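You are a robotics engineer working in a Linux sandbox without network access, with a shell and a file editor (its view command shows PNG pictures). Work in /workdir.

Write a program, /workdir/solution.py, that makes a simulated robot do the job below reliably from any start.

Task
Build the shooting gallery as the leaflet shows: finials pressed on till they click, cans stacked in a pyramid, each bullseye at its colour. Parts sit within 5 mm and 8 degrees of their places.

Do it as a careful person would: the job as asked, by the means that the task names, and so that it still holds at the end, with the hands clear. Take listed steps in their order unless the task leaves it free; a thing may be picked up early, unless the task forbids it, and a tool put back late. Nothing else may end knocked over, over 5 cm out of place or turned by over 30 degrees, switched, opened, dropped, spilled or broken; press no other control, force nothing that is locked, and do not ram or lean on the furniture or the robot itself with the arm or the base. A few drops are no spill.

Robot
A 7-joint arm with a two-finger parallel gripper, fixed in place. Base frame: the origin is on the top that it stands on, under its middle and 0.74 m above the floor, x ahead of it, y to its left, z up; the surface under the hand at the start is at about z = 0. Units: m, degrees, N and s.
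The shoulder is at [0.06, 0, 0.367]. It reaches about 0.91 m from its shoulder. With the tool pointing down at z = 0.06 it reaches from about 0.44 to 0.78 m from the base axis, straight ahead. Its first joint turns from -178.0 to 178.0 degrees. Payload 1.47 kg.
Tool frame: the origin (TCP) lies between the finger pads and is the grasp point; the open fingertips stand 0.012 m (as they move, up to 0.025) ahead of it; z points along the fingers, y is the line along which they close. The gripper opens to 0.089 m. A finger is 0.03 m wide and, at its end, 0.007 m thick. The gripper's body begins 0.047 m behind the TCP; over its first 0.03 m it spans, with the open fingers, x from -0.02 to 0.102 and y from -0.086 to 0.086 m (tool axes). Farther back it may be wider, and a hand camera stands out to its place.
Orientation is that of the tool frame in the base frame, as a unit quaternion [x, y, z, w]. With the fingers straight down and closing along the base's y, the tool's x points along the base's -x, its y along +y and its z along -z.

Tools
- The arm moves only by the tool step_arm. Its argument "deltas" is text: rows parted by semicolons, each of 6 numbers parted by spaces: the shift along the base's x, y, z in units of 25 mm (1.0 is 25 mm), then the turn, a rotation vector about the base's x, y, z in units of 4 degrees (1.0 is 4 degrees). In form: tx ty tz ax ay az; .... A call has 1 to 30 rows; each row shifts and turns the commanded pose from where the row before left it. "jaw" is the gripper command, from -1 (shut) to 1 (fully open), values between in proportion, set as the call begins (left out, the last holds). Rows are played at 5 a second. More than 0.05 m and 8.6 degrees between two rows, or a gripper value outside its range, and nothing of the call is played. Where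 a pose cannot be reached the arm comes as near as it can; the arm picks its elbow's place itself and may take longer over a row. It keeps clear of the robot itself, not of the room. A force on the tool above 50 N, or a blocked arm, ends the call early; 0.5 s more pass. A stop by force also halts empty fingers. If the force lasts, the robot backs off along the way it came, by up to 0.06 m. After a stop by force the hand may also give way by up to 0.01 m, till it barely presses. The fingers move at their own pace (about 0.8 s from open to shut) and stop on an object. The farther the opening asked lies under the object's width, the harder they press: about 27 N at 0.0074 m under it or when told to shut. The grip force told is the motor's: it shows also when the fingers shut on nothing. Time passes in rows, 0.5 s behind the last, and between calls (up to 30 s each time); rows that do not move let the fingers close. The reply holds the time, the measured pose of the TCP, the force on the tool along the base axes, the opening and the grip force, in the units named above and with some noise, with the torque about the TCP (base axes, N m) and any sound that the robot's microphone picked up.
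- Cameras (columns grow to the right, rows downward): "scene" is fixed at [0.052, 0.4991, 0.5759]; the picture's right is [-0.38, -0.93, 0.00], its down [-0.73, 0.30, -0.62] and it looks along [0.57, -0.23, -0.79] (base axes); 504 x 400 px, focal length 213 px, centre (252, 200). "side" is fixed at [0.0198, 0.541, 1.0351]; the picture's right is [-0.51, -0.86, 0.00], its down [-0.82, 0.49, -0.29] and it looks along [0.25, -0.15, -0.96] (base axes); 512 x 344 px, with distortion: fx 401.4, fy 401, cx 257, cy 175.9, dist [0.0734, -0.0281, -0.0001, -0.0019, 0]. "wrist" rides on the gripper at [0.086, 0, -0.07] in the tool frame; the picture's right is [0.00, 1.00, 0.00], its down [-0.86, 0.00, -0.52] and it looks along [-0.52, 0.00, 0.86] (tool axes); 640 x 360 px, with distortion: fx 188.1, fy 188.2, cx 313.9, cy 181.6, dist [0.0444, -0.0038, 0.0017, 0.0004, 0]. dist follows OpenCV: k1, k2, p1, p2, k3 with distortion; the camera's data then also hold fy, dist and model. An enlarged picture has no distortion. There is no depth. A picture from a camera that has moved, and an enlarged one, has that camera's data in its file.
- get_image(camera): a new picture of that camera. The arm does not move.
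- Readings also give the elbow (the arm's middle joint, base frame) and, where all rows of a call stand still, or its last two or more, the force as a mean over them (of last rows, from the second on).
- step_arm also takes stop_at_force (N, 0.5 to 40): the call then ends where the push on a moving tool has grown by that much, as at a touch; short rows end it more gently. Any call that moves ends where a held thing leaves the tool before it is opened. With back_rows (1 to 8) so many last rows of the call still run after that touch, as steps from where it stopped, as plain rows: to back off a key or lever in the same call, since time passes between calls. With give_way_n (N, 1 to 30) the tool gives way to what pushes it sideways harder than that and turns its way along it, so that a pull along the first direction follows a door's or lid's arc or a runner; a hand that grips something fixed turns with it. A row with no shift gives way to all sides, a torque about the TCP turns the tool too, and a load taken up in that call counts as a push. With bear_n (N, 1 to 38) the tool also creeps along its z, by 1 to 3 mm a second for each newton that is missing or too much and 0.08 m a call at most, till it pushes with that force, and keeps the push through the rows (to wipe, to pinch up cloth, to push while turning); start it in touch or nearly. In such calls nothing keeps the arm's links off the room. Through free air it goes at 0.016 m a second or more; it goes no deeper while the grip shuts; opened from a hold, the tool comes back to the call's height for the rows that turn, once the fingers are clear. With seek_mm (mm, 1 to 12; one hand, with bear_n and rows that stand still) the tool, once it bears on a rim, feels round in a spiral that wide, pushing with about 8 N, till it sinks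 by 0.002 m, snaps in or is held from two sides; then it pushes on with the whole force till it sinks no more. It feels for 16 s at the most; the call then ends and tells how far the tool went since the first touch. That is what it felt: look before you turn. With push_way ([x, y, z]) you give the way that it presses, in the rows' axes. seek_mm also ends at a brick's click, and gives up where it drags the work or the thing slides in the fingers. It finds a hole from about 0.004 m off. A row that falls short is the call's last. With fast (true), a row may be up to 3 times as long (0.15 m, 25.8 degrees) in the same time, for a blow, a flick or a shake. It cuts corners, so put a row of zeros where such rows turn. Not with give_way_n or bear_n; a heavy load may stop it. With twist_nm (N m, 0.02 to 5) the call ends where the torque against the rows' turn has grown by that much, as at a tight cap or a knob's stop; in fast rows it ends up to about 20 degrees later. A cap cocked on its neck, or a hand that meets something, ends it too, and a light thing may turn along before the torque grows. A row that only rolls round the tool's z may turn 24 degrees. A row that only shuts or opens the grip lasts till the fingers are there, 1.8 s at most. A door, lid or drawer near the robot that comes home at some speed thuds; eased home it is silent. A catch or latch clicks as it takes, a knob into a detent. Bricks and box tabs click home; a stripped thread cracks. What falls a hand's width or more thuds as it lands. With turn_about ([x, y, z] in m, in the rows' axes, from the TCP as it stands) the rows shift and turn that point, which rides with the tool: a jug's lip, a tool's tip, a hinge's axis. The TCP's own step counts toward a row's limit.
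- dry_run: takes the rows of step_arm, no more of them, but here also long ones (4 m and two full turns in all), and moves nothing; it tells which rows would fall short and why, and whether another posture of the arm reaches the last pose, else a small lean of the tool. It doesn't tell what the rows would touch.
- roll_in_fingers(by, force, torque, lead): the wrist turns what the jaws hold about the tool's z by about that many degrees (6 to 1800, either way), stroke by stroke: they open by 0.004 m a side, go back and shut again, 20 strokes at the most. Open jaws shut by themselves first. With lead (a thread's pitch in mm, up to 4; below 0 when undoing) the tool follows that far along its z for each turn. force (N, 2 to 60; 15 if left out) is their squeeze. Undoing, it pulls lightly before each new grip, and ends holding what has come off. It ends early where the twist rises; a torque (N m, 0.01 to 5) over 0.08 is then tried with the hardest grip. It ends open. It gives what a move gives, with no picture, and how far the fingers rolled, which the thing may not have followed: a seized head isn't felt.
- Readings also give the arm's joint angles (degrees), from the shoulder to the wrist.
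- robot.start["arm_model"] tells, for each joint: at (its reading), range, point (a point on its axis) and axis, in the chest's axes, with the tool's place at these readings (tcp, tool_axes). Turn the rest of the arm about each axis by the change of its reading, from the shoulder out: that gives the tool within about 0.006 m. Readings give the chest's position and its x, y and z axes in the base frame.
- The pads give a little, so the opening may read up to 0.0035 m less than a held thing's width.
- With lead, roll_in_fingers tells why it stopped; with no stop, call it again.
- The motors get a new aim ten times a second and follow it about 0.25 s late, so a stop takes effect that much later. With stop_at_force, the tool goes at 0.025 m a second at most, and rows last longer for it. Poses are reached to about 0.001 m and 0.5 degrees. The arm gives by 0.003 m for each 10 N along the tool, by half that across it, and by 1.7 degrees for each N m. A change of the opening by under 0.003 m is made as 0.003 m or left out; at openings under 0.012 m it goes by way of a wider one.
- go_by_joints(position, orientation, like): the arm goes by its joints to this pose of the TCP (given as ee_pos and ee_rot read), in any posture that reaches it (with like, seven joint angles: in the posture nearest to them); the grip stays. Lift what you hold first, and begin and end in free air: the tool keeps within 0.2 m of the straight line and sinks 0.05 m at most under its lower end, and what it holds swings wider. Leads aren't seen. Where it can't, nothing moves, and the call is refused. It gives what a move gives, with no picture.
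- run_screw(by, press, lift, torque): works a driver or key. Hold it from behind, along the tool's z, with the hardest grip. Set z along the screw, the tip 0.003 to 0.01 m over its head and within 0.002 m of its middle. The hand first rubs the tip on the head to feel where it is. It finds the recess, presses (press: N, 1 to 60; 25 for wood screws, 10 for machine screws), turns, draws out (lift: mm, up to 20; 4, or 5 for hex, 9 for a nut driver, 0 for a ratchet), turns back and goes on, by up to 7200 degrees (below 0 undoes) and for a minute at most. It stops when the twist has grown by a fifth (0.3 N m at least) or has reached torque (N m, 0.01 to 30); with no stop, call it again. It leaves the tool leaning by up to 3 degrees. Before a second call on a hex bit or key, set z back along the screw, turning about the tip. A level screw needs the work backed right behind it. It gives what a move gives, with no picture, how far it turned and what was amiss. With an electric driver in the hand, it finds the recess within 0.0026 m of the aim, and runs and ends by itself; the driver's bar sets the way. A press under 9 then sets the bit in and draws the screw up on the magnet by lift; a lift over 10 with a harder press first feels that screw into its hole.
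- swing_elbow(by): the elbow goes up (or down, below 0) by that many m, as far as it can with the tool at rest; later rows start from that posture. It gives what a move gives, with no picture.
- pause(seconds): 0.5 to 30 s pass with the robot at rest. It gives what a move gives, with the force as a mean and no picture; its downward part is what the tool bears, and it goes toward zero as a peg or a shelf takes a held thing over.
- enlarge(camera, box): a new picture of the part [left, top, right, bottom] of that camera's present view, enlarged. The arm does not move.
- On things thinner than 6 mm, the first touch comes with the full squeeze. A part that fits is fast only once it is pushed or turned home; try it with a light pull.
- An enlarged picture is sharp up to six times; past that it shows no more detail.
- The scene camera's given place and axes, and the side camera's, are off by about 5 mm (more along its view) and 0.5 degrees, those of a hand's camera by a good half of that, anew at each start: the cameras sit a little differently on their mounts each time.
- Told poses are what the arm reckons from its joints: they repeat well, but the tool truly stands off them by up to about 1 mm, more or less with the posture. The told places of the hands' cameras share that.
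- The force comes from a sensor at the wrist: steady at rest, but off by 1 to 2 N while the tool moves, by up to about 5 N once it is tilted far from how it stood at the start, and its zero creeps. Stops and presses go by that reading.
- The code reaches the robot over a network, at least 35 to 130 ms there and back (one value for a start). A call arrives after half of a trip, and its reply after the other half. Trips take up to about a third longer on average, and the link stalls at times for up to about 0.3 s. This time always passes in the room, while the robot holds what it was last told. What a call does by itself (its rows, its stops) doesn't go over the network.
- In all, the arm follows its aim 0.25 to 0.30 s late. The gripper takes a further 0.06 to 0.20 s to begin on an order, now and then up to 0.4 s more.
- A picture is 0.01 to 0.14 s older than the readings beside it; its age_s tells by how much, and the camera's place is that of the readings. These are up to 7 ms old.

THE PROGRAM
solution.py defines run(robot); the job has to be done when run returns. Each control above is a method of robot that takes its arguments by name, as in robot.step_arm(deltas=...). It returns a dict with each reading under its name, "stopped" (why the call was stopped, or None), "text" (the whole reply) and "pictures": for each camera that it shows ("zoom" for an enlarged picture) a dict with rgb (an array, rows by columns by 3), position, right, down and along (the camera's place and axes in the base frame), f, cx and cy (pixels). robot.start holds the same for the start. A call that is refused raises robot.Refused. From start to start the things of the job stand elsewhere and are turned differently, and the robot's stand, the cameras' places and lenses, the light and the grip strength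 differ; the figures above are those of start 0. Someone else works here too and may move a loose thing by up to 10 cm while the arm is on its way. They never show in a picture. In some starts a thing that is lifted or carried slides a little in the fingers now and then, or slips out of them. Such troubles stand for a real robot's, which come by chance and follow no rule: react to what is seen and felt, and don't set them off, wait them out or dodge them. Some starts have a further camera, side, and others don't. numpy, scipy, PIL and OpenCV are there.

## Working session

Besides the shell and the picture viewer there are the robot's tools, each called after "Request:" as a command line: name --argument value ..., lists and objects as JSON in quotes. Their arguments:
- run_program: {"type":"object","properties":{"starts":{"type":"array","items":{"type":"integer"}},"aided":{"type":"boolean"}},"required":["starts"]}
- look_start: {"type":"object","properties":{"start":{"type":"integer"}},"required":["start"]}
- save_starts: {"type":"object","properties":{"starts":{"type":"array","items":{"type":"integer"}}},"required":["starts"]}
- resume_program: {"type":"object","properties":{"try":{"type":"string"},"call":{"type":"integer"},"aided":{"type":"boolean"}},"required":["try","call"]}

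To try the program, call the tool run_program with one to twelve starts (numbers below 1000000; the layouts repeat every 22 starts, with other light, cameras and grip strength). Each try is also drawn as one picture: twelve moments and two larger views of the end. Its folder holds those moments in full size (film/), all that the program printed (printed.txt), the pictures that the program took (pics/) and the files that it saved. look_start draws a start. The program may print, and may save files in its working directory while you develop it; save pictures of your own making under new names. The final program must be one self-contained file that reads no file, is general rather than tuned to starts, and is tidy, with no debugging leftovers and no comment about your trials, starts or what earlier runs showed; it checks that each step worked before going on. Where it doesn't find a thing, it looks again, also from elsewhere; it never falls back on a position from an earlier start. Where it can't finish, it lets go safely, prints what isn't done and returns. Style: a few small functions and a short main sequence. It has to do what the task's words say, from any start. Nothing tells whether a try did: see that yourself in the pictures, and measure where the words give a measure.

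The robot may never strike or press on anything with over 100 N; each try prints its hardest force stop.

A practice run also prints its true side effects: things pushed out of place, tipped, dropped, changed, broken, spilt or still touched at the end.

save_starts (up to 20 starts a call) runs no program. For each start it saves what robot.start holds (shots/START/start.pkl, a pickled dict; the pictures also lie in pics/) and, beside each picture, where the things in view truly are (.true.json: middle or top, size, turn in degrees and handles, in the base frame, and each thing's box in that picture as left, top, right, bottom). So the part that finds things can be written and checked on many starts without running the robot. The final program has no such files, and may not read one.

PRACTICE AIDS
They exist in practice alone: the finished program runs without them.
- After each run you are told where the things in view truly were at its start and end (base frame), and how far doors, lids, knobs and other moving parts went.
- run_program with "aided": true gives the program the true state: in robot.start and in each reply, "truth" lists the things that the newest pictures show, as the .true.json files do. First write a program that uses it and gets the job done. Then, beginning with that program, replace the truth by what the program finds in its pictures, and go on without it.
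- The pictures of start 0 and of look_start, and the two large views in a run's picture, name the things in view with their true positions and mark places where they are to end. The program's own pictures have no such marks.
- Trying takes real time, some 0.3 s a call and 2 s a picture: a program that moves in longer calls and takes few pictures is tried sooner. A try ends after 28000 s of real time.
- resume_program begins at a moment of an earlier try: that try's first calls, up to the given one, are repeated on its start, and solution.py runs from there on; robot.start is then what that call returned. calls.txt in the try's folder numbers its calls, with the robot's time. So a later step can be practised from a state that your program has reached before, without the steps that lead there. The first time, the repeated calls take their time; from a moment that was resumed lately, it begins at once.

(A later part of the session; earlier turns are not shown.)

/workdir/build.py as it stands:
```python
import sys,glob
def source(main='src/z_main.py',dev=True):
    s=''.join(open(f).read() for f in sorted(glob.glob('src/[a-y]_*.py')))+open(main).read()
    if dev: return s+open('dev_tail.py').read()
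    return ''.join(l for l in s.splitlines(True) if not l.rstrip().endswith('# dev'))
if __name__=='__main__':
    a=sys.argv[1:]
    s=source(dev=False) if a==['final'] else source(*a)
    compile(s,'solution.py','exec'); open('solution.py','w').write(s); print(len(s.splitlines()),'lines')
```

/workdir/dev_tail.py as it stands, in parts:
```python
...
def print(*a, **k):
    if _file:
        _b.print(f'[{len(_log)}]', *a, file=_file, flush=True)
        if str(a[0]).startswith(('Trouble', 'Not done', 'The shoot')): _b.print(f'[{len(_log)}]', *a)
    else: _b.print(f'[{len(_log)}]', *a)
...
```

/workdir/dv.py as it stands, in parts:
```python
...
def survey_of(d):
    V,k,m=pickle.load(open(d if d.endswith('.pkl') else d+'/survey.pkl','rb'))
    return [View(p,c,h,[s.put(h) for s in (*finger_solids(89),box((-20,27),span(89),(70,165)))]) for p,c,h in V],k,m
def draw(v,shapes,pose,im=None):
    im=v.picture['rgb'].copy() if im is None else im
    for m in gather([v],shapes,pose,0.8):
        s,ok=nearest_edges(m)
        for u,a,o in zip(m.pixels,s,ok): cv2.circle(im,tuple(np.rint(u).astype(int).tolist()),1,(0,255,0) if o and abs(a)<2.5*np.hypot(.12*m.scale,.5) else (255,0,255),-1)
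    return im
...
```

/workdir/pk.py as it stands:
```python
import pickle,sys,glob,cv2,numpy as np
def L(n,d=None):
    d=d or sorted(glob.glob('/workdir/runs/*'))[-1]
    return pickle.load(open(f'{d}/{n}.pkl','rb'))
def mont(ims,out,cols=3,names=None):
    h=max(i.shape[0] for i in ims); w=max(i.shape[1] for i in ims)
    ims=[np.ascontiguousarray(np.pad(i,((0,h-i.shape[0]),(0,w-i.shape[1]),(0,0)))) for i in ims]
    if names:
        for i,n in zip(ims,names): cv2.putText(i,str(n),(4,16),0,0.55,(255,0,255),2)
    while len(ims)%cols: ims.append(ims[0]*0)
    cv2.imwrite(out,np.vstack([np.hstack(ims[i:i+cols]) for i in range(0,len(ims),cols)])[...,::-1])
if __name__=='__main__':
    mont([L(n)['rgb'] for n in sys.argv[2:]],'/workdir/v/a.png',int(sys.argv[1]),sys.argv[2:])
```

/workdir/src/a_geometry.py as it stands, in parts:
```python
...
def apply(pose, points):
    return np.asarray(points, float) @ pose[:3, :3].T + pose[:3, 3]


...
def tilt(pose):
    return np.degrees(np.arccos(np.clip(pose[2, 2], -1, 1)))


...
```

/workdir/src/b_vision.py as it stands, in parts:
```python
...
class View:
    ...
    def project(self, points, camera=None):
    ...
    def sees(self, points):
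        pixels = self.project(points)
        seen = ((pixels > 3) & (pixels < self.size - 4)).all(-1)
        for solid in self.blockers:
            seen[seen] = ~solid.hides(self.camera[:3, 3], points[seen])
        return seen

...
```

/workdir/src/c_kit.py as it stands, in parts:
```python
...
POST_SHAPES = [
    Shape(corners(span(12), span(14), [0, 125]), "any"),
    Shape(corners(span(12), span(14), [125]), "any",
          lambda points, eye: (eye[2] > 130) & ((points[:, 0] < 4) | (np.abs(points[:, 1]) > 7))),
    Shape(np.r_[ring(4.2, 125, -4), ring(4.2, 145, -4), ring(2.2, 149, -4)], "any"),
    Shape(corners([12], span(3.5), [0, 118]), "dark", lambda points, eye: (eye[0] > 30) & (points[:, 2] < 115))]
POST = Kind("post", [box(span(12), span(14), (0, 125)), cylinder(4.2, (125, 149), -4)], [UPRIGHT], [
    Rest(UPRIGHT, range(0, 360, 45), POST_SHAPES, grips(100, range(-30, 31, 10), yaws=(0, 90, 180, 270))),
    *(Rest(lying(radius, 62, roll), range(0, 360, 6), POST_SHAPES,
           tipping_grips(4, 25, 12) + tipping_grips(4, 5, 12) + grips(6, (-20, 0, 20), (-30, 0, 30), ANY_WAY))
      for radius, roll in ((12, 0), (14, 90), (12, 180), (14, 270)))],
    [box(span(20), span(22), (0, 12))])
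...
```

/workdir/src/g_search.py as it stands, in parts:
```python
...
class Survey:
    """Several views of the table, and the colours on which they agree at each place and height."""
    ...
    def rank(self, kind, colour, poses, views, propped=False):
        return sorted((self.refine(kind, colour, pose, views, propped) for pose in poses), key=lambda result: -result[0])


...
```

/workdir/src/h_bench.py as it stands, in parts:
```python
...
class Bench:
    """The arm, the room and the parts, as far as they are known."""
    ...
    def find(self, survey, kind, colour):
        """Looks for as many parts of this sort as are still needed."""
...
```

```bash
cd /workdir; cat /sys/fs/cgroup/memory.events 2>/dev/null; tail -n 3 runs/013_start8/printed.txt | cut -c1-300;  for s in 4 7; do echo == $s; grep -v 'travel\|lined up\|closed\|lifted\|sighting' runs/013_start$s/log.txt | cut -c1-200 | grep 'find\|lowered\|Trouble\|!\|finial\|press'; done
```

```text
== 4
[3]   ! swing_elbow {'out of reach, approached as far as the arm can': 'row 1'}
[40] find beam red 0.91 rest 0 [336.  27.  -1.  -0.   0.  90.]  rivals 0
[40] find slat blue 0.74 rest 0 [ -0. 162.  -0.   0.  -0.   0.]  rivals 0
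[40] find slat green 0.84 rest 0 [ -0. 122.   0.   0.   0.  -0.]  rivals 0
[40] find slat teal 0.75 rest 0 [-334.   26.    1.   -0.   -0.   90.]  rivals 0
[40] find post wood 0.83 rest 0 [210. 135.   0.  -0.  -0. 180.] 0:0.83 0:0.83 0:0.70 rivals 1
[40] find post wood 0.80 rest 0 [-209.  135.    0.   -0.    0.    0.] 0:0.80 0:0.80 0:0.66 rivals 1
[40] find bullseye blue 0.63 rest 0 [-275.   36.    1.    0.   -0.   -0.]  rivals 0
[40] find bullseye green 0.71 rest 0 [-202.  -65.   -0.   -0.   -0.   -0.]  rivals 0
[40] find bullseye red 0.67 rest 0 [-203.   35.    1.   -0.    0.    0.]  rivals 0
[40] find bullseye yellow 0.65 rest 0 [-274.  -65.    0.    0.    0.   -1.] 2:0.31 2:0.27 rivals 0
[40] find can orange 0.70 rest 0 [274. 110.  -0.   0.   0.  -0.] 1:0.48 1:0.44 1:0.31 rivals 1
[40] find can orange 0.83 rest 0 [215.  80.   0.   0.  -0.   0.] 1:0.30 1:0.29 1:0.26 rivals 0
[40] find can orange 0.93 rest 0 [269. -10.   0.  -0.  -0.   0.] 1:0.33 1:0.32 1:0.29 rivals 0
[40] find can orange 0.91 rest 0 [203. -10.   1.  -0.  -0.   0.] 1:0.34 1:0.30 1:0.28 rivals 0
[40] find can orange 0.95 rest 0 [203. -80.   1.  -0.  -0.  -0.] 1:0.35 1:0.34 1:0.33 rivals 0
[40] find can orange 0.88 rest 0 [269. -80.   0.  -0.  -0.   0.] 1:0.37 1:0.29 1:0.27 rivals 0
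[40] find finial white 0.86 rest 0 [255. 169.   0.   0.  -0.  -0.] 1:0.59 2:0.56 1:0.55 rivals 2
[40] find finial white 0.92 rest 1 [-346.  239.   -3.   -0.    0.  -76.] 1:0.92 1:0.75 1:0.75 rivals 3
[55] lowered [-0.8  -0.08 10.23 -0.18  0.03  0.21] [0.8, 0.3, -0.2] [0.03, 0.11, 0.01] 27.9 True
[62] lowered [-0.56 -0.29 10.22 -0.13  0.05 -0.15] [0.4, 0.1, -0.2] [0.07, 0.08, 0.01] 27.9 True
[69] lowered [-0.51  0.03 10.04  0.13  0.19  0.01] [0.9, 0.1, 0.0] [-0.03, -0.03, 0.01] 27.9 True
[74] lowered [-0.28  0.36 12.26 -0.05 -0.07  0.02] [0.4, 0.2, -0.2] [-0.03, 0.07, 0.01] 27.9 True
[78] lowered [-0.6  -0.63 10.36 -0.26  0.01  0.17] [1.0, 0.5, 0.8] [0.02, 0.06, 0.01] 27.9 True
[84] lowered [-0.1   0.82 -2.31  0.18 -0.08  0.01] [-2.1, -0.2, 7.0] [0.03, 0.29, 0.0] 27.9 False
[101] lowered [-0.34 -0.42 -1.96 -0.1  -0.02  0.22] [0.6, 0.5, 0.6] [0.06, 0.09, 0.0] 23.9 True
[122] lowered [-0.83  0.14 -3.08 -0.21 -0.38  0.08] [0.4, 0.4, 3.8] [0.0, 0.36, 0.0] 5.9 False
[148] lowered [-0.82  0.45  1.91  0.03 -0.03  0.05] [0.6, 0.5, 0.7] [-0.07, 0.09, 0.0] 5.9 True
[172] lowered [-0.68  0.58  1.85  0.35 -0.54 -0.08] [0.3, 0.6, 1.0] [-0.07, -0.02, 0.02] 5.9 True
[193] lowered [-0.4   0.12  0.34  0.48 -0.32  0.38] [0.3, 0.0, 1.2] [0.01, 0.02, -0.01] 5.9 True
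[221] lowered [-1.09  0.61 -0.87  0.19 -0.08  0.  ] [0.0, 0.5, -0.3] [-0.09, -0.01, 0.0] 28.5 True
[225] plan finial white rest 1 cost 4.3 grip [ -3.5   1.3   2.4 -48.3   8.5 153.3] pick [-348.  245.   11.] yaw 104 tilt 55 roll 0 708 [ 20.   130.     7.98]
[228] sight finial [ -7.69 -10.75   0.08   0.    -0.    90.41] 0.61 [np.float64(0.49), np.float64(0.46), np.float64(0.52)]
[228] plan finial white rest 0 cost 0.9 grip [  0.   0.   6.   0.   0. 150.] pick [255. 169.   6.] yaw 40 tilt 0 roll 0 423 seat
[232] sight finial [ 0.06 -0.43 -0.23 -0.    0.    0.  ] 0.83 [np.float64(0.42), np.float64(0.41)]
[247] lowered [-0.98 -0.62  0.21  0.15 -0.17  0.34] [-0.1, 0.6, 1.5] [-0.08, 0.06, 0.0] 20.8 True
[248] pressed 10 [-1.55  0.2  -0.19  0.24  0.16  0.34] [-0.3, 0.9, 9.7] 20.8 
[249] pressed 16 [-0.5   0.63 -6.79 -0.14  0.5  -0.27] [0.2, 0.8, 13.7] 20.8 
[250] pressed 24 [-1.31  0.67 -6.89  0.16  0.3  -0.27] [-1.7, 1.5, 23.6] 20.8 
[251] pressed 32 [-2.17  0.39 -7.09  0.43 -0.01  0.09] [-3.4, 1.0, 37.5] 20.8 
[255]   ! step_arm {'stopped': 'stopped in row 3: the held thing left the tool; the commanded pose is '}
[255] Trouble with the white finial: the arm was stopped in row 3: the held thing left the tool
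== 7
[3]   ! swing_elbow {'out of reach, approached as far as the arm can': 'row 1'}
[40] find beam red 0.91 rest 0 [336.  26.  -1.  -0.   0.  90.]  rivals 0
[40] find slat blue 0.92 rest 0 [  0. 162.   0.   0.  -0.  -0.]  rivals 0
[40] find slat green 0.86 rest 0 [  0. 122.   0.   0.   0.  -0.]  rivals 0
[40] find slat teal 0.84 rest 0 [-335.   25.    1.    0.    0.   90.]  rivals 0
[40] find post wood 0.81 rest 0 [-209.  135.    1.   -0.    0.    0.] 0:0.81 0:0.74 0:0.44 rivals 1
[40] find post wood 0.84 rest 0 [ 211.  135.    0.   -0.    0. -180.] 0:0.84 0:0.72 0:0.43 rivals 1
[40] find bullseye blue 0.65 rest 0 [-275.   36.    1.   -0.    0.   -1.]  rivals 0
[40] find bullseye green 0.70 rest 0 [-202.  -65.   -0.   -0.   -0.   -0.]  rivals 0
[40] find bullseye red 0.70 rest 0 [-203.   35.    0.   -0.    0.   -0.]  rivals 0
[40] find bullseye yellow 0.72 rest 0 [-275.  -65.    0.    0.   -0.   -1.] 2:0.37 2:0.29 rivals 0
[40] find can orange 0.95 rest 0 [274.  16.   0.   0.  -0.   0.] 1:0.34 1:0.31 1:0.29 rivals 0
[40] find can orange 0.90 rest 0 [203. -10.   0.   0.  -0.  -0.] 1:0.36 1:0.35 1:0.29 rivals 0
[40] find can orange 0.91 rest 0 [257.  75.  -0.  -0.  -0.  -0.] 1:0.32 1:0.28 1:0.25 rivals 0
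[40] find can orange 0.88 rest 0 [203.  60.  -0.  -0.  -0.   0.] 1:0.29 1:0.29 1:0.27 rivals 0
[40] find can orange 0.92 rest 0 [269. -80.   0.  -0.  -0.  -0.] 1:0.40 1:0.37 1:0.33 rivals 0
[40] find can orange 0.93 rest 0 [203. -80.   0.  -0.  -0.   0.] 1:0.36 1:0.34 1:0.34 rivals 0
[40] find finial white 0.86 rest 0 [-302.  104.    1.    0.    0.   -0.] 1:0.74 2:0.68 1:0.66 rivals 7
[40] find finial white 0.89 rest 0 [287. 116.   0.  -0.  -0.   0.] 1:0.76 1:0.71 1:0.71 rivals 4
[58] lowered [-0.87  0.3  11.04  0.2   0.18 -0.  ] [0.0, 0.2, -0.7] [0.03, -0.03, 0.0] 28.1 True
[65] lowered [-0.02 -0.17 -1.78 -0.11 -0.11 -0.05] [-3.1, 1.1, 5.7] [0.07, 0.24, 0.02] 28.1 False
[82] lowered [-0.47 -0.14 -1.72 -0.05 -0.15  0.11] [-1.6, 1.8, 7.0] [0.19, 0.16, -0.03] 23.9 False
[103] lowered [-0.15  0.33 -1.48  0.09 -0.35 -0.27] [0.0, 0.1, -0.2] [-0.01, -0.01, 0.0] 5.9 True
[125] lowered [-0.63  0.12 -0.38 -0.01  0.12 -0.16] [0.3, -0.5, 0.2] [0.09, 0.03, -0.04] 5.9 True
[147] lowered [-0.6   0.5  -0.68  0.14  0.19  0.23] [0.1, 0.2, 0.2] [0.0, -0.01, 0.0] 5.9 True
[170] lowered [-0.57  1.15 -0.4  -0.07  0.3   0.02] [0.1, -0.5, 0.1] [0.08, 0.11, -0.01] 28.4 True
[174] plan finial white rest 0 cost 1.4 grip [  0.   -6.    8.3  15.7 -15.7  89. ] pick [-297.  100.    9.] yaw 140 tilt 20 roll 0 678 seat
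[177] sight finial [-0.41  0.15 -0.   -0.   -0.   -0.  ] 0.96 [np.float64(0.29), np.float64(0.8), np.float64(0.36), np.float64(0.43)]
[188] lowered [ 1.87 -0.38 14.54 -0.33  0.05  0.06] [0.0, -1.5, -0.5] [-0.04, 0.04, 0.04] 20.3 True
[195] lowered [ 0.69  1.08 19.01 -0.11  0.23 -0.12] [-0.9, -1.5, 1.2] [-0.02, 0.06, 0.1] 20.3 True
[202] lowered [-0.12  0.4  18.93  0.02  0.1  -0.05] [-1.3, -1.1, 2.2] [-0.05, 0.06, 0.11] 20.3 True
[209] lowered [ 0.33  0.07 18.87 -0.17  0.2  -0.22] [-0.9, -1.5, 0.8] [-0.04, 0.04, 0.11] 20.3 True
[216] lowered [ 1.03  0.17 18.83 -0.08 -0.23 -0.06] [-1.0, -1.7, 0.7] [-0.03, 0.04, 0.12] 20.3 True
[223] lowered [-0.13 -0.21 18.77 -0.12  0.05 -0.26] [-1.0, -1.8, 0.9] [-0.03, 0.05, 0.1] 20.3 True
[226] Trouble with the white finial: it does not go in
```

```bash
cd /workdir; awk -F'[][]' '$2>=40' runs/013_start9/log.txt | grep -v 'lined up\|lifted\|sighting\|find \(can\|bull\|slat\|post\|beam\)' | cut -c1-220 | awk -F'[][]' '$2>=170 || /find|inspect/'
```

```text
[41] find finial white 0.89 rest 0 [245. 137.  -0.  -0.   0.   0.] 2:0.74 1:0.69 1:0.67 rivals 5
[47] inspect finial white -264 237 1:0.49 1:0.49 1:0.48 1:0.48 1:0.46
[47] find finial white 0.49 rest 1 [-263.  236.   -3.    0.   -0. -157.] 1:0.49 1:0.48 1:0.48 rivals 4
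[171] sight beam [-0.01  0.88  0.18 -0.49 -0.64  0.04] 0.99 []
[171] RESULT beam red [-0.01  0.88  0.18 -0.49 -0.64  0.04]
[171] plan finial white rest 1 cost 4.1 grip [  0.6  -0.5  14.  -71.6  26.1 124. ] pick [-267.  234.    7.] yaw 23 tilt 30 roll 0 459 seat
[172] travel 0 0 6.2 [-267.39  234.41   41.66]
[174] sight finial [ 0.74  0.57 -0.22  0.    0.   -2.87] 0.58 [np.float64(0.59), np.float64(0.54), np.float64(0.46), np.float64(0.36)]
[177] closed 0.0 [-0.02  0.14 -0.11] [-0.8, 1.4, 3.5] [0.03, -0.11, 0.03] 19.7
[177] Trouble with the white finial: the jaws did not close on it
[179] travel 0 0 20 [-281.94   87.8   211.32]
[183] travel 0 0 20 [-270.    118.97  211.32]
[186] travel 0 0 20 [-90.   118.97 211.32]
[189] travel 0 0 20 [-49.79 -39.81 211.32]
[192] travel 0 0 20 [ 90.   -61.03 211.32]
[195] travel 0 0 20 [ 90.   118.97 211.32]
[198] travel 0 0 20 [270.   118.97 211.32]
[201] travel 0 0 20 [270.   -61.03 211.32]
[204] travel 0 0 20 [-412.64   36.17  211.32]
[207] travel 0 0 20 [-144.25   57.42  211.32]
[209] travel 0 0 20 [-275.7    88.22  211.32]
[211] inspect bullseye blue -275 34 0:0.85 0:0.85
[211] find finial white 0.90 rest 0 [245. 137.  -0.  -0.  -0.   0.] 1:0.61 1:0.59 1:0.57 rivals 2
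[211] travel 0 0 20 [-335.68  158.97  211.32]
[213] travel 0 0 20 [-185.68  158.97  211.32]
[215] travel 0 0 20 [-260.68  158.97  211.32]
[217] inspect finial white -261 237 1:0.50 1:0.48 1:0.46 1:0.45 1:0.41
[217] find finial white 0.50 rest 1 [-261.  236.   -3.    0.    0. -152.] 1:0.48 1:0.46 1:0.45 rivals 3
[217] plan finial white rest 1 cost 4.1 grip [  0.6  -0.5  14.  -71.6  26.1 124. ] pick [-265.  234.    6.] yaw 28 tilt 30 roll 0 447 seat
[219] travel 0 0 20 [-265.15  233.91   41.26]
[221] sight finial [-11.66   5.41  -0.1    0.    -0.    93.28] 0.65 [np.float64(0.57), np.float64(0.61), np.float64(0.51)]
[221] plan finial white rest 0 cost 1.1 grip [ -3.    5.2   4.3  -5.2   3.  119.9] pick [251. 137.   4.] yaw 0 tilt 5 roll 0 664 seat
[222] travel 0 75 5.2 [250.88 136.9   39.29]
[224] sight finial [ 0.17  0.2   0.02 -0.    0.   -0.  ] 0.94 [np.float64(0.81), np.float64(0.34)]
[228] closed 20.7 [-0.36 -0.25 -0.04] [-0.9, 0.2, 0.0] [-0.02, -0.13, -0.02] 26.0
[229] travel 0 0 6.7 [-127.18   59.51  186.86]
[232] in hand [-1.1   0.02 -0.49 -0.03  0.7  -0.02] 0.83 0.84
[232] site [-0.23  0.64 -0.07] 0.95
[234] lowered [ 0.85  0.18  0.51  0.09 -0.18 -0.22] [-1.0, -0.5, 1.3] [0.04, -0.09, 0.01] 20.7 True
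[235] pressed 10 [ 0.86  1.75  0.21  0.09 -0.18 -0.22] [-1.2, 0.2, 1.0] 20.7 
[236]   ! step_arm {'heard': 'snap'}
[236] pressed 16 [ 1.56  2.76 -2.59  0.3  -0.33 -0.38] [-2.9, -0.3, 15.2] 20.7 snap
[239] sight finial [ 0.87 -0.47  0.03 -0.51 -0.24  0.  ] 0.96 []
[239] plan finial white rest 1 cost 1.9 grip [   3.2    0.     4.  -147.4   -0.   103.2] pick [-262.  243.    4.] yaw 121 tilt 20 roll 0 577 [-289.   130.    10.5]
[240] travel 55 255 -6.7 [-262.39  242.51   38.71]
[240] Trouble with the white finial: there is no free way for the hand
[241] travel 0 0 20 [-281.94   87.8   211.32]
[245] travel 0 0 20 [-270.    118.97  211.32]
[248] travel 0 0 20 [-90.   118.97 211.32]
[251] travel 0 0 20 [-49.79 -39.81 211.32]
[254] travel 0 0 20 [ 90.   -61.03 211.32]
[257] travel 0 0 20 [ 90.   118.97 211.32]
[260] travel 0 0 20 [270.   118.97 211.32]
[263] travel 0 0 20 [270.   -61.03 211.32]
[266] travel 0 0 20 [-335.61  158.97  211.32]
[268] travel 0 0 20 [-185.61  158.97  211.32]
[270] travel 0 0 20 [-260.61  158.97  211.32]
[272] inspect finial white -261 237 1:0.51 1:0.47 1:0.47 1:0.46 1:0.45
[272] find finial white 0.51 rest 1 [-259.  237.   -5.   -0.    0.   34.] 1:0.47 1:0.47 1:0.46 rivals 4
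[272] Trouble with the white finial: there is no way to grip it
[273] travel 0 0 20 [-281.94   87.8   211.32]
[276] travel 0 0 20 [-270.    118.97  211.32]
[279] travel 0 0 20 [-90.   118.97 211.32]
[282] travel 0 0 20 [-49.79 -39.81 211.32]
[285] travel 0 0 20 [ 90.   -61.03 211.32]
[288] travel 0 0 20 [ 90.   118.97 211.32]
[291] travel 0 0 20 [270.   118.97 211.32]
[294] travel 0 0 20 [270.   -61.03 211.32]
[297] travel 0 0 20 [-335.77  158.97  211.32]
[299] travel 0 0 20 [-185.77  158.97  211.32]
[301] travel 0 0 20 [-260.77  158.97  211.32]
[303] inspect finial white -261 237 1:0.43 1:0.43 1:0.43 1:0.42 1:0.42
[303] find finial white 0.43 rest 1 [-260.  236.   -3.    0.   -0. -152.] 1:0.43 1:0.43 1:0.42 rivals 4
[303] plan finial white rest 1 cost 2.3 grip [  0.7  -0.1  14.   -5.2 -59.8  -9.1] pick [-264.  234.    6.] yaw -152 tilt 30 roll 0 447 [140.   130.     0.92]
[305] travel 0 0 20 [-264.49  233.94   41.44]
[307] sight finial [-7.41 -3.64 -0.03  0.    0.    1.6 ] 0.47 [np.float64(0.39), np.float64(0.4), np.float64(0.34), np.float64(0.32)]
[307] plan finial white rest 1 cost 2.3 grip [  0.7  -0.1  14.   -5.2 -59.8  -9.1] pick [-272.  230.    6.] yaw -150 tilt 30 roll 0 442 [140.   130.     0.92]
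[308] travel 0 0 13.2 [-271.72  229.96   41.42]
[310] sight finial [-0.74 -0.24  0.24 -0.    0.    1.3 ] 0.49 [np.float64(0.42), np.float64(0.41)]
[314] closed 0.0 [-0.01  0.31 -0.29] [-0.2, 0.0, 0.4] [0.02, 0.01, -0.01] 18.9
[314] Trouble with the white finial: the jaws did not close on it
[316] travel 0 0 20 [-281.94   87.8   211.32]
[321] travel 0 0 20 [-270.    118.97  211.32]
[324] travel 0 0 20 [-90.   118.97 211.32]
[327] travel 0 0 20 [-49.79 -39.81 211.32]
[330] travel 0 0 20 [ 90.   -61.03 211.32]
[333] travel 0 0 20 [ 90.   118.97 211.32]
[336] travel 0 0 20 [270.   118.97 211.32]
[339] travel 0 0 20 [270.   -61.03 211.32]
[342] travel 0 0 20 [-335.9   158.97  211.32]
[344] travel 0 0 20 [-185.9   158.97  211.32]
[346] travel 0 0 20 [-260.9   158.97  211.32]
[348] inspect finial white -261 237 1:0.50 1:0.48 1:0.47 1:0.44 1:0.44
[348] find finial white 0.50 rest 1 [-260.  236.   -3.    0.    0. -152.] 1:0.48 1:0.47 1:0.44 rivals 4
[348] plan finial white rest 1 cost 2.3 grip [  0.7  -0.1  14.   -5.2 -59.8  -9.1] pick [-265.  234.    6.] yaw -152 tilt 30 roll 0 447 [140.   130.     0.92]
[350] travel 0 0 20 [-264.71  233.91   41.32]
[352] sight finial [-20.72   0.3   -1.94  -0.    -0.    93.56] 0.62 [np.float64(0.44), np.float64(0.45), np.float64(0.54), np.float64(0.36)]
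[352] Trouble with the white finial: there is no way to grip it
[353] travel 0 0 20 [-281.94   87.8   211.32]
[357] travel 0 0 20 [-270.    118.97  211.32]
[360] travel 0 0 20 [-90.   118.97 211.32]
[363] travel 0 0 20 [-49.79 -39.81 211.32]
[366] travel 0 0 20 [ 90.   -61.03 211.32]
[369] travel 0 0 20 [ 90.   118.97 211.32]
[372] travel 0 0 20 [270.   118.97 211.32]
[375] travel 0 0 20 [270.   -61.03 211.32]
[378] travel 0 0 20 [-335.92  158.97  211.32]
[380] travel 0 0 20 [-185.92  158.97  211.32]
[382] travel 0 0 20 [-260.92  158.97  211.32]
[384] inspect finial white -261 237 1:0.46 1:0.46 1:0.45 1:0.42 1:0.42
[384] find finial white 0.46 rest 1 [-262.  237.   -6.    4.    7.   37.] 1:0.46 1:0.45 1:0.42 rivals 3
[384] Trouble with the white finial: there is no way to grip it
[385] Not done: white finial, orange can, orange can, orange can, orange can, orange can, orange can, yellow bullseye, red bullseye, blue bullseye, green bullseye
```

```bash
cd /workdir; python3 - <<'EOF'
import cv2,glob; from pk import mont
fs=[f'runs/013_start9/o{n:04d}.jpg' for n in (45,46,47,174,221,352)]+[f'runs/013_start4/o{n:04d}.jpg' for n in (228,232,242)]
mont([cv2.imread(f)[...,::-1] for f in fs],'v/a.png',3,[f[-14:-4] for f in fs])
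EOF
```

```text
(no output)
```

View /workdir/v/a.png

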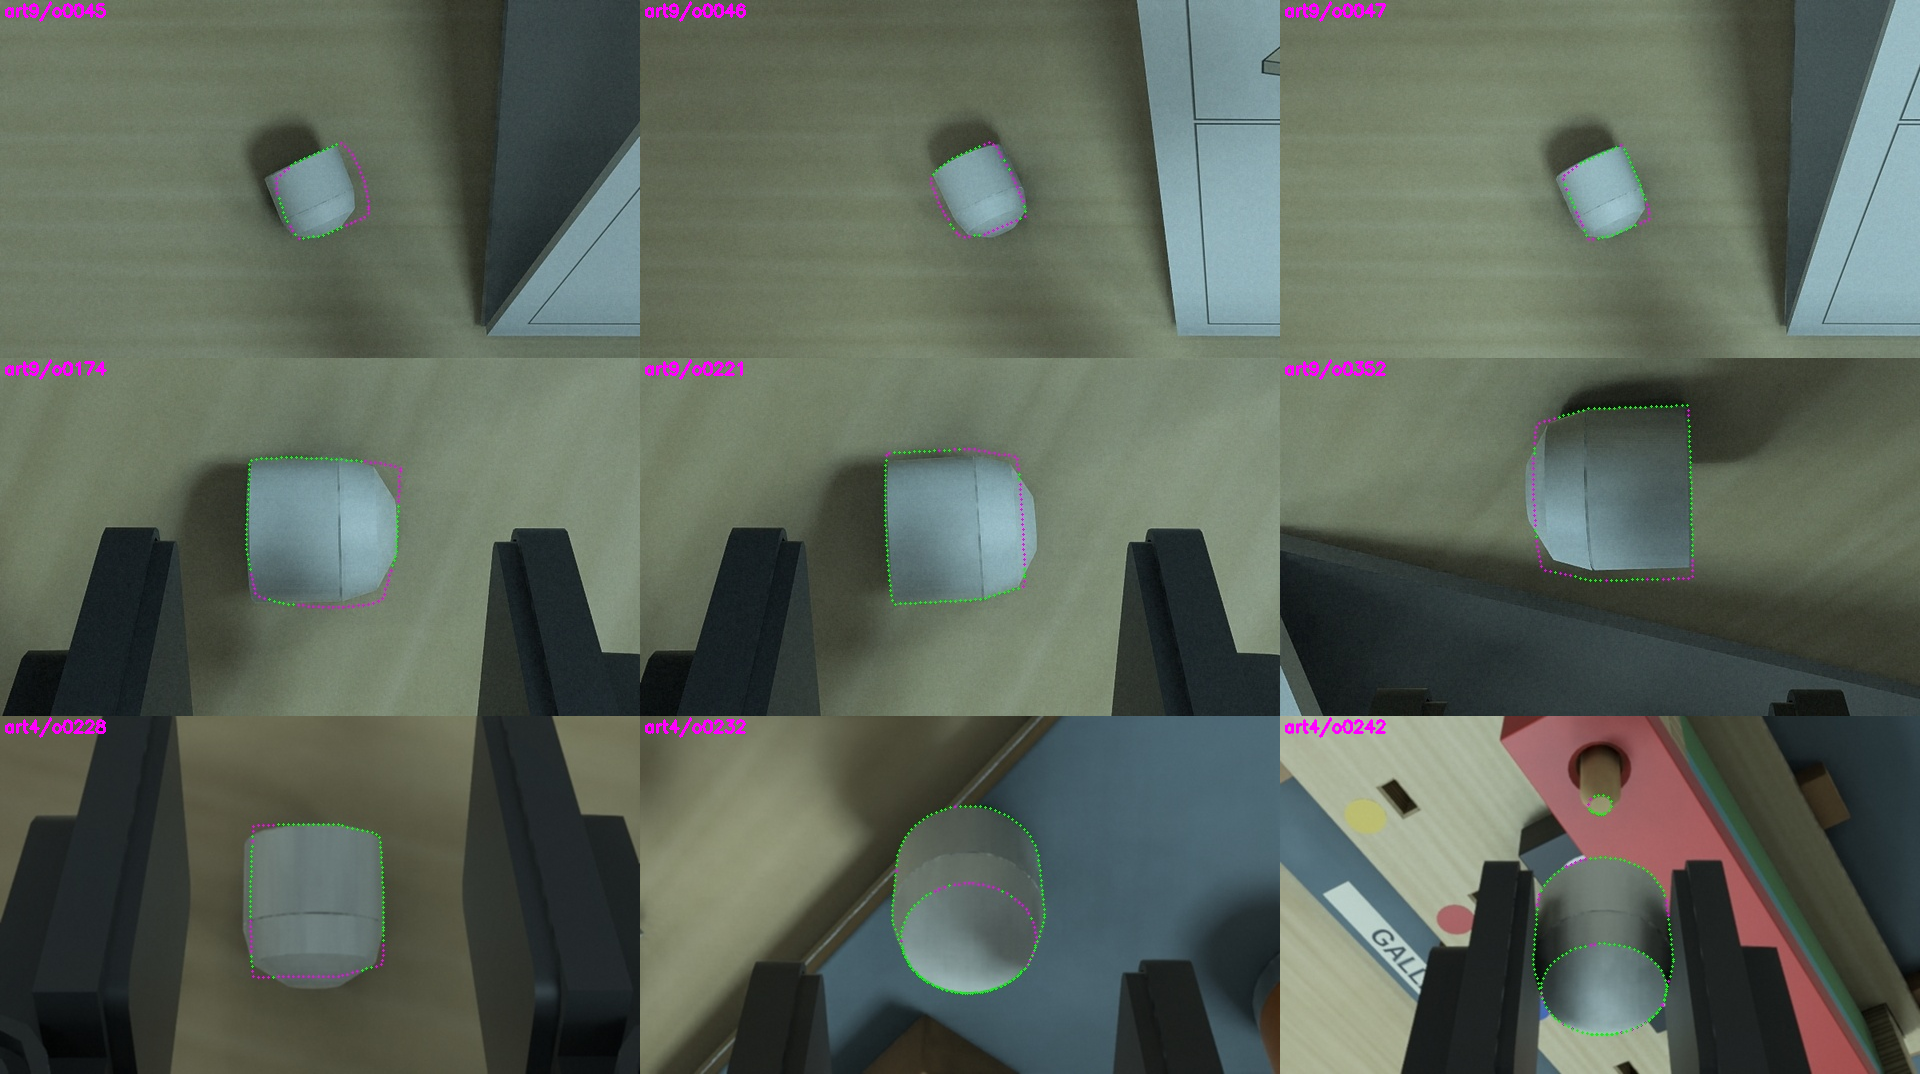

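```bash
cd /workdir; python3 - <<'EOF'
import cv2,glob; from pk import mont
fs=[f'runs/013_start0/o{n:04d}.jpg' for n in (50,72,73)]+[f'runs/013_start4/o{n:04d}.jpg' for n in (53,57)]+[f'runs/013_start7/o{n:04d}.jpg' for n in (177,183,190,197)]
mont([cv2.imread(f)[...,::-1] for f in fs],'v/a.png',3,[f[-14:-4] for f in fs])
EOF
grep -v 'sighting\|find' runs/013_start4/log.txt | awk -F'[][]' '$2>=40 && $2<106' | cut -c1-200; awk -F'[][]' '$2>=174 && $2<205' runs/013_start7/log.txt | cut -c1-200; tail -n 3 runs/013_start7/log.txt runs/013_start4/log.txt | cut -c1-200
```

```text
[40] plan post wood rest 0 cost 0.1 grip [  0.    0.   99.8   0.    0.  180. ] pick [-209.  135.  100.] yaw -180 tilt 0 roll 0 661 seat
[42] travel 0 0 19.5 [-209.46  135.05  161.22]
[44] sight post [-0.59  0.03 -0.62 -0.   -0.    0.17] 0.83 [np.float64(0.59)]
[50] closed 27.9 [-0.5   0.27 -0.11] [0.4, 0.3, 0.3] [-0.01, 0.04, 0.01] 23.9
[51] lifted 27.9 [0.4, -0.1, -0.1] [0.02, 0.07, 0.01]
[51] travel 0 0 4.3 [-120.5    54.    147.93]
[53] in hand [-2.02  0.06 -1.46  0.06 -0.03 -0.02] 0.85 0.85
[53] site [0.25 0.3  0.  ] 0.65
[54] lined up [-0.2   0.15  0.13 -0.06  0.03 -0.25]
[55] lowered [-0.8  -0.08 10.23 -0.18  0.03  0.21] [0.8, 0.3, -0.2] [0.03, 0.11, 0.01] 27.9 True
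[57] in hand [-2.12 -0.12  0.05 -0.05  1.12 -0.01] 0.84 0.83
[57] site [0.01 0.71 0.  ] 0.63
[61] lined up [-0.26 -0.49  0.31 -0.13  0.28 -0.26]
[62] lowered [-0.56 -0.29 10.22 -0.13  0.05 -0.15] [0.4, 0.1, -0.2] [0.07, 0.08, 0.01] 27.9 True
[64] in hand [-2.29  0.    0.23 -0.02  1.24  0.04] 0.86 0.86
[64] site [ 0.03  0.41 -0.  ] 0.66
[68] lined up [-1.02 -0.13 -0.66  0.01  0.42 -0.11]
[69] lowered [-0.51  0.03 10.04  0.13  0.19  0.01] [0.9, 0.1, 0.0] [-0.03, -0.03, 0.01] 27.9 True
[71] in hand [-0.99  0.11  0.07  0.06  0.49  0.  ] 0.85 0.85
[71] site [-0.02  0.41 -0.01] 0.68
[73] lined up [-0.38  0.06  0.06 -0.05 -0.07  0.02]
[74] lowered [-0.28  0.36 12.26 -0.05 -0.07  0.02] [0.4, 0.2, -0.2] [-0.03, 0.07, 0.01] 27.9 True
[76] in hand [-0.95 -0.03  0.18 -0.02  0.61  0.03] 0.85 0.85
[76] site [0.65 0.34 0.01] 0.84
[77] lined up [-0.   -0.04 -0.14 -0.16  0.01 -0.52]
[78] lowered [-0.6  -0.63 10.36 -0.26  0.01  0.17] [1.0, 0.5, 0.8] [0.02, 0.06, 0.01] 27.9 True
[80] in hand [-2.19  0.06  0.49  0.02  1.24 -0.03] 0.87 0.87
[80] site [ 0.44  0.52 -0.01] 0.7
[83] lined up [ 0.15  0.29 -0.21  0.3   0.04  0.12]
[84] lowered [-0.1   0.82 -2.31  0.18 -0.08  0.01] [-2.1, -0.2, 7.0] [0.03, 0.29, 0.0] 27.9 False
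[87] sight post [ 0.64 -0.29 -1.65  0.06 -0.28  0.07] 0.7 []
[87] RESULT post wood [ 1.08  0.23 -1.66  0.06 -0.28  0.07]
[87] plan post wood rest 0 cost 0.1 grip [  0.   0. 100.  -0.  -0. -90.] pick [210. 135. 100.] yaw 90 tilt 0 roll 0 394 seat
[88] travel 0 0 3.0 [210.01 135.06 161.09]
[91] sight post [ 0.06 -0.52 -0.77 -0.   -0.    0.04] 0.88 [np.float64(0.75)]
[94] closed 23.9 [ 0.13 -0.21  0.35] [0.3, 0.0, 0.8] [-0.01, 0.04, 0.01] 23.7
[95] lifted 23.9 [0.5, -0.1, 0.0] [0.01, 0.09, 0.0]
[95] travel 0 0 5.1 [120.    53.87 147.61]
[97] in hand [-0.59 -0.53 -0.88 -0.27 -0.46  0.01] 0.88 0.88
[97] site [ 0.67 -0.45  0.01] 0.75
[100] lined up [ 0.29 -0.25 -0.16 -0.02  0.06  0.22]
[101] lowered [-0.34 -0.42 -1.96 -0.1  -0.02  0.22] [0.6, 0.5, 0.6] [0.06, 0.09, 0.0] 23.9 True
[104] sight post [-0.31 -0.65 -1.55 -0.32  0.01  0.44] 0.79 []
[104] RESULT post wood [ 0.36 -1.1  -1.54 -0.32  0.01  0.44]
[104] plan slat green rest 0 cost 0.7 grip [-20.1   0.   18.2  15.7  -0.  179.3] pick [-20. 122.  18.] yaw 180 tilt 10 roll 0 480 seat
[174] sight beam [ 0.08  0.24 -0.02 -0.2   0.18 -0.08] 0.98 []
[174] RESULT beam red [ 0.08  0.24 -0.02 -0.2   0.18 -0.08]
[174] plan finial white rest 0 cost 1.4 grip [  0.   -6.    8.3  15.7 -15.7  89. ] pick [-297.  100.    9.] yaw 140 tilt 20 roll 0 678 seat
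[175] travel 0 0 5.9 [-296.96  100.32   44.05]
[177] sight finial [-0.41  0.15 -0.   -0.   -0.   -0.  ] 0.96 [np.float64(0.29), np.float64(0.8), np.float64(0.36), np.float64(0.43)]
[180] closed 20.9 [0.17 0.15 0.14] [0.0, -0.8, -0.6] [0.06, -0.03, 0.02] 28.0
[181] lifted 20.9 [0.0, -0.6, -0.4] [0.04, 0.0, 0.01]
[181] travel 0 0 11.5 [-124.     47.89  190.61]
[183] in hand [-0.56  0.09  7.08 -0.58 34.8   0.55] 0.63 0.71
[183] site [0. 0. 0.] 0.0
[187] lined up [ 0.95 -0.05 -2.22 -0.22 -0.2   0.02]
[188] lowered [ 1.87 -0.38 14.54 -0.33  0.05  0.06] [0.0, -1.5, -0.5] [-0.04, 0.04, 0.04] 20.3 True
[190] in hand [ 1.94 -0.31  6.74 -0.63  6.05  0.83] 0.61 0.71
[190] site [0. 0. 0.] 0.0
[194] lined up [-0.22  0.32  1.85  0.29 -0.03 -0.  ]
[195] lowered [ 0.69  1.08 19.01 -0.11  0.23 -0.12] [-0.9, -1.5, 1.2] [-0.02, 0.06, 0.1] 20.3 True
[197] in hand [-0.04 -0.01 -0.02 -0.04  0.05  0.08] 0.72 0.74
[197] site [0. 0. 0.] 0.0
[201] lined up [-0.24  0.23  1.74  0.31  0.17 -0.02]
[202] lowered [-0.12  0.4  18.93  0.02  0.1  -0.05] [-1.3, -1.1, 2.2] [-0.05, 0.06, 0.11] 20.3 True
[204] in hand [ 0.03 -0.01  0.01 -0.05 -0.06  0.08] 0.72 0.73
[204] site [0. 0. 0.] 0.0
==> runs/013_start7/log.txt <==
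[245] travel 0 0 20 [ 90.   118.97 211.32]
[248] travel 0 0 20 [270.   118.97 211.32]
[251] travel 0 0 20 [191.47  -3.25 211.32]

==> runs/013_start4/log.txt <==
[273] travel 0 0 20 [ 90.   118.97 211.32]
[276] travel 0 0 20 [270.   118.97 211.32]
[279] travel 0 0 20 [188.08  45.04 211.32]
```

View /workdir/v/a.png

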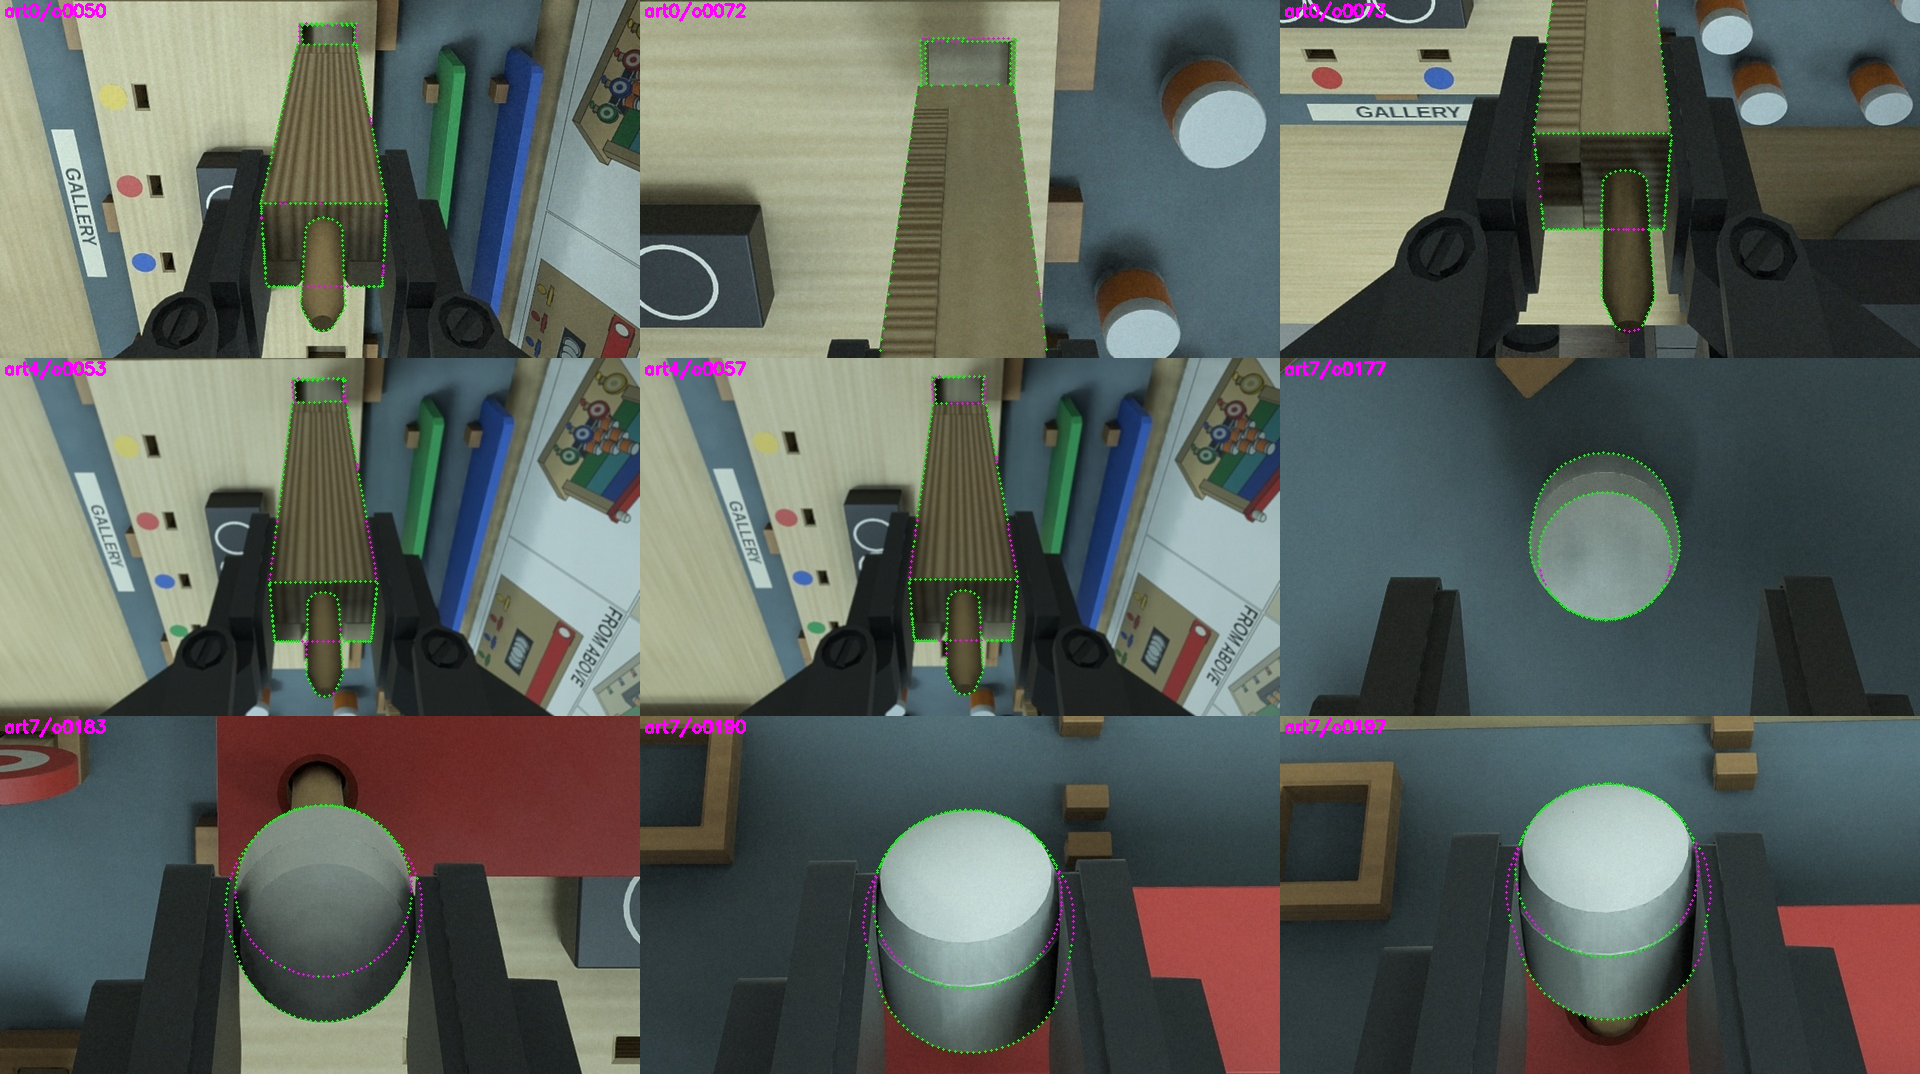

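```bash
cd /workdir; cat > t9.py <<'EOF'
from dv import *
import dv,resource
class A: pass
ims=[]
for d in sys.argv[1:]:
    V,k,m=survey_of(d); t=time.time()
    a=A(); a.kit=k; a.shoulder=[1]; b=Bench(a,V[7]); S=Survey(V,b.gains); b.inspect=lambda s,k,c,p: s.rank(k,c,p,s.views)
    b.find(S,POST,'wood')
    for p in b.parts:
        if tilt(p.pose)>45:
            for v in V:
                if v.picture['f']>220 and v.sees(apply(p.pose,[[0,0,0]])).all():
                    u=v.project(apply(p.pose,[0,0,10])); im=cv2.warpAffine(draw(v,POST_SHAPES,p.pose),np.array([[4,0,200-4*u[0]],[0,4,200-4*u[1]]]),(400,400),flags=cv2.INTER_CUBIC); ims.append(im)
    print(time.time()-t,resource.getrusage(0).ru_maxrss/1000)
mont(ims,'v/a.png',4)
EOF
python3 t9.py runs/012_start{2,7,13}
```

```text
find post wood 0.88 rest 1 [241.  54.   0.  -0.  -0.   3.] 3:0.79 3:0.78 1:0.75 rivals 3
find post wood 0.80 rest 0 [-209.  135.    0.   -0.    0.    0.] 0:0.80 0:0.80 0:0.70 rivals 1
25.90130591392517 739.72
find post wood 0.85 rest 0 [-175.  103.    0.    0.    0.   -3.] 0:0.85 0:0.68 0:0.54 rivals 1
find post wood 0.84 rest 0 [210. 135.  -0.   0.  -0. 180.] 0:0.84 0:0.84 0:0.69 rivals 1
26.450937747955322 1281.028
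find post wood 0.81 rest 0 [ 210.  135.    0.    0.    0. -180.] 0:0.81 0:0.69 0:0.43 rivals 1
64.49025106430054 1818.852
```

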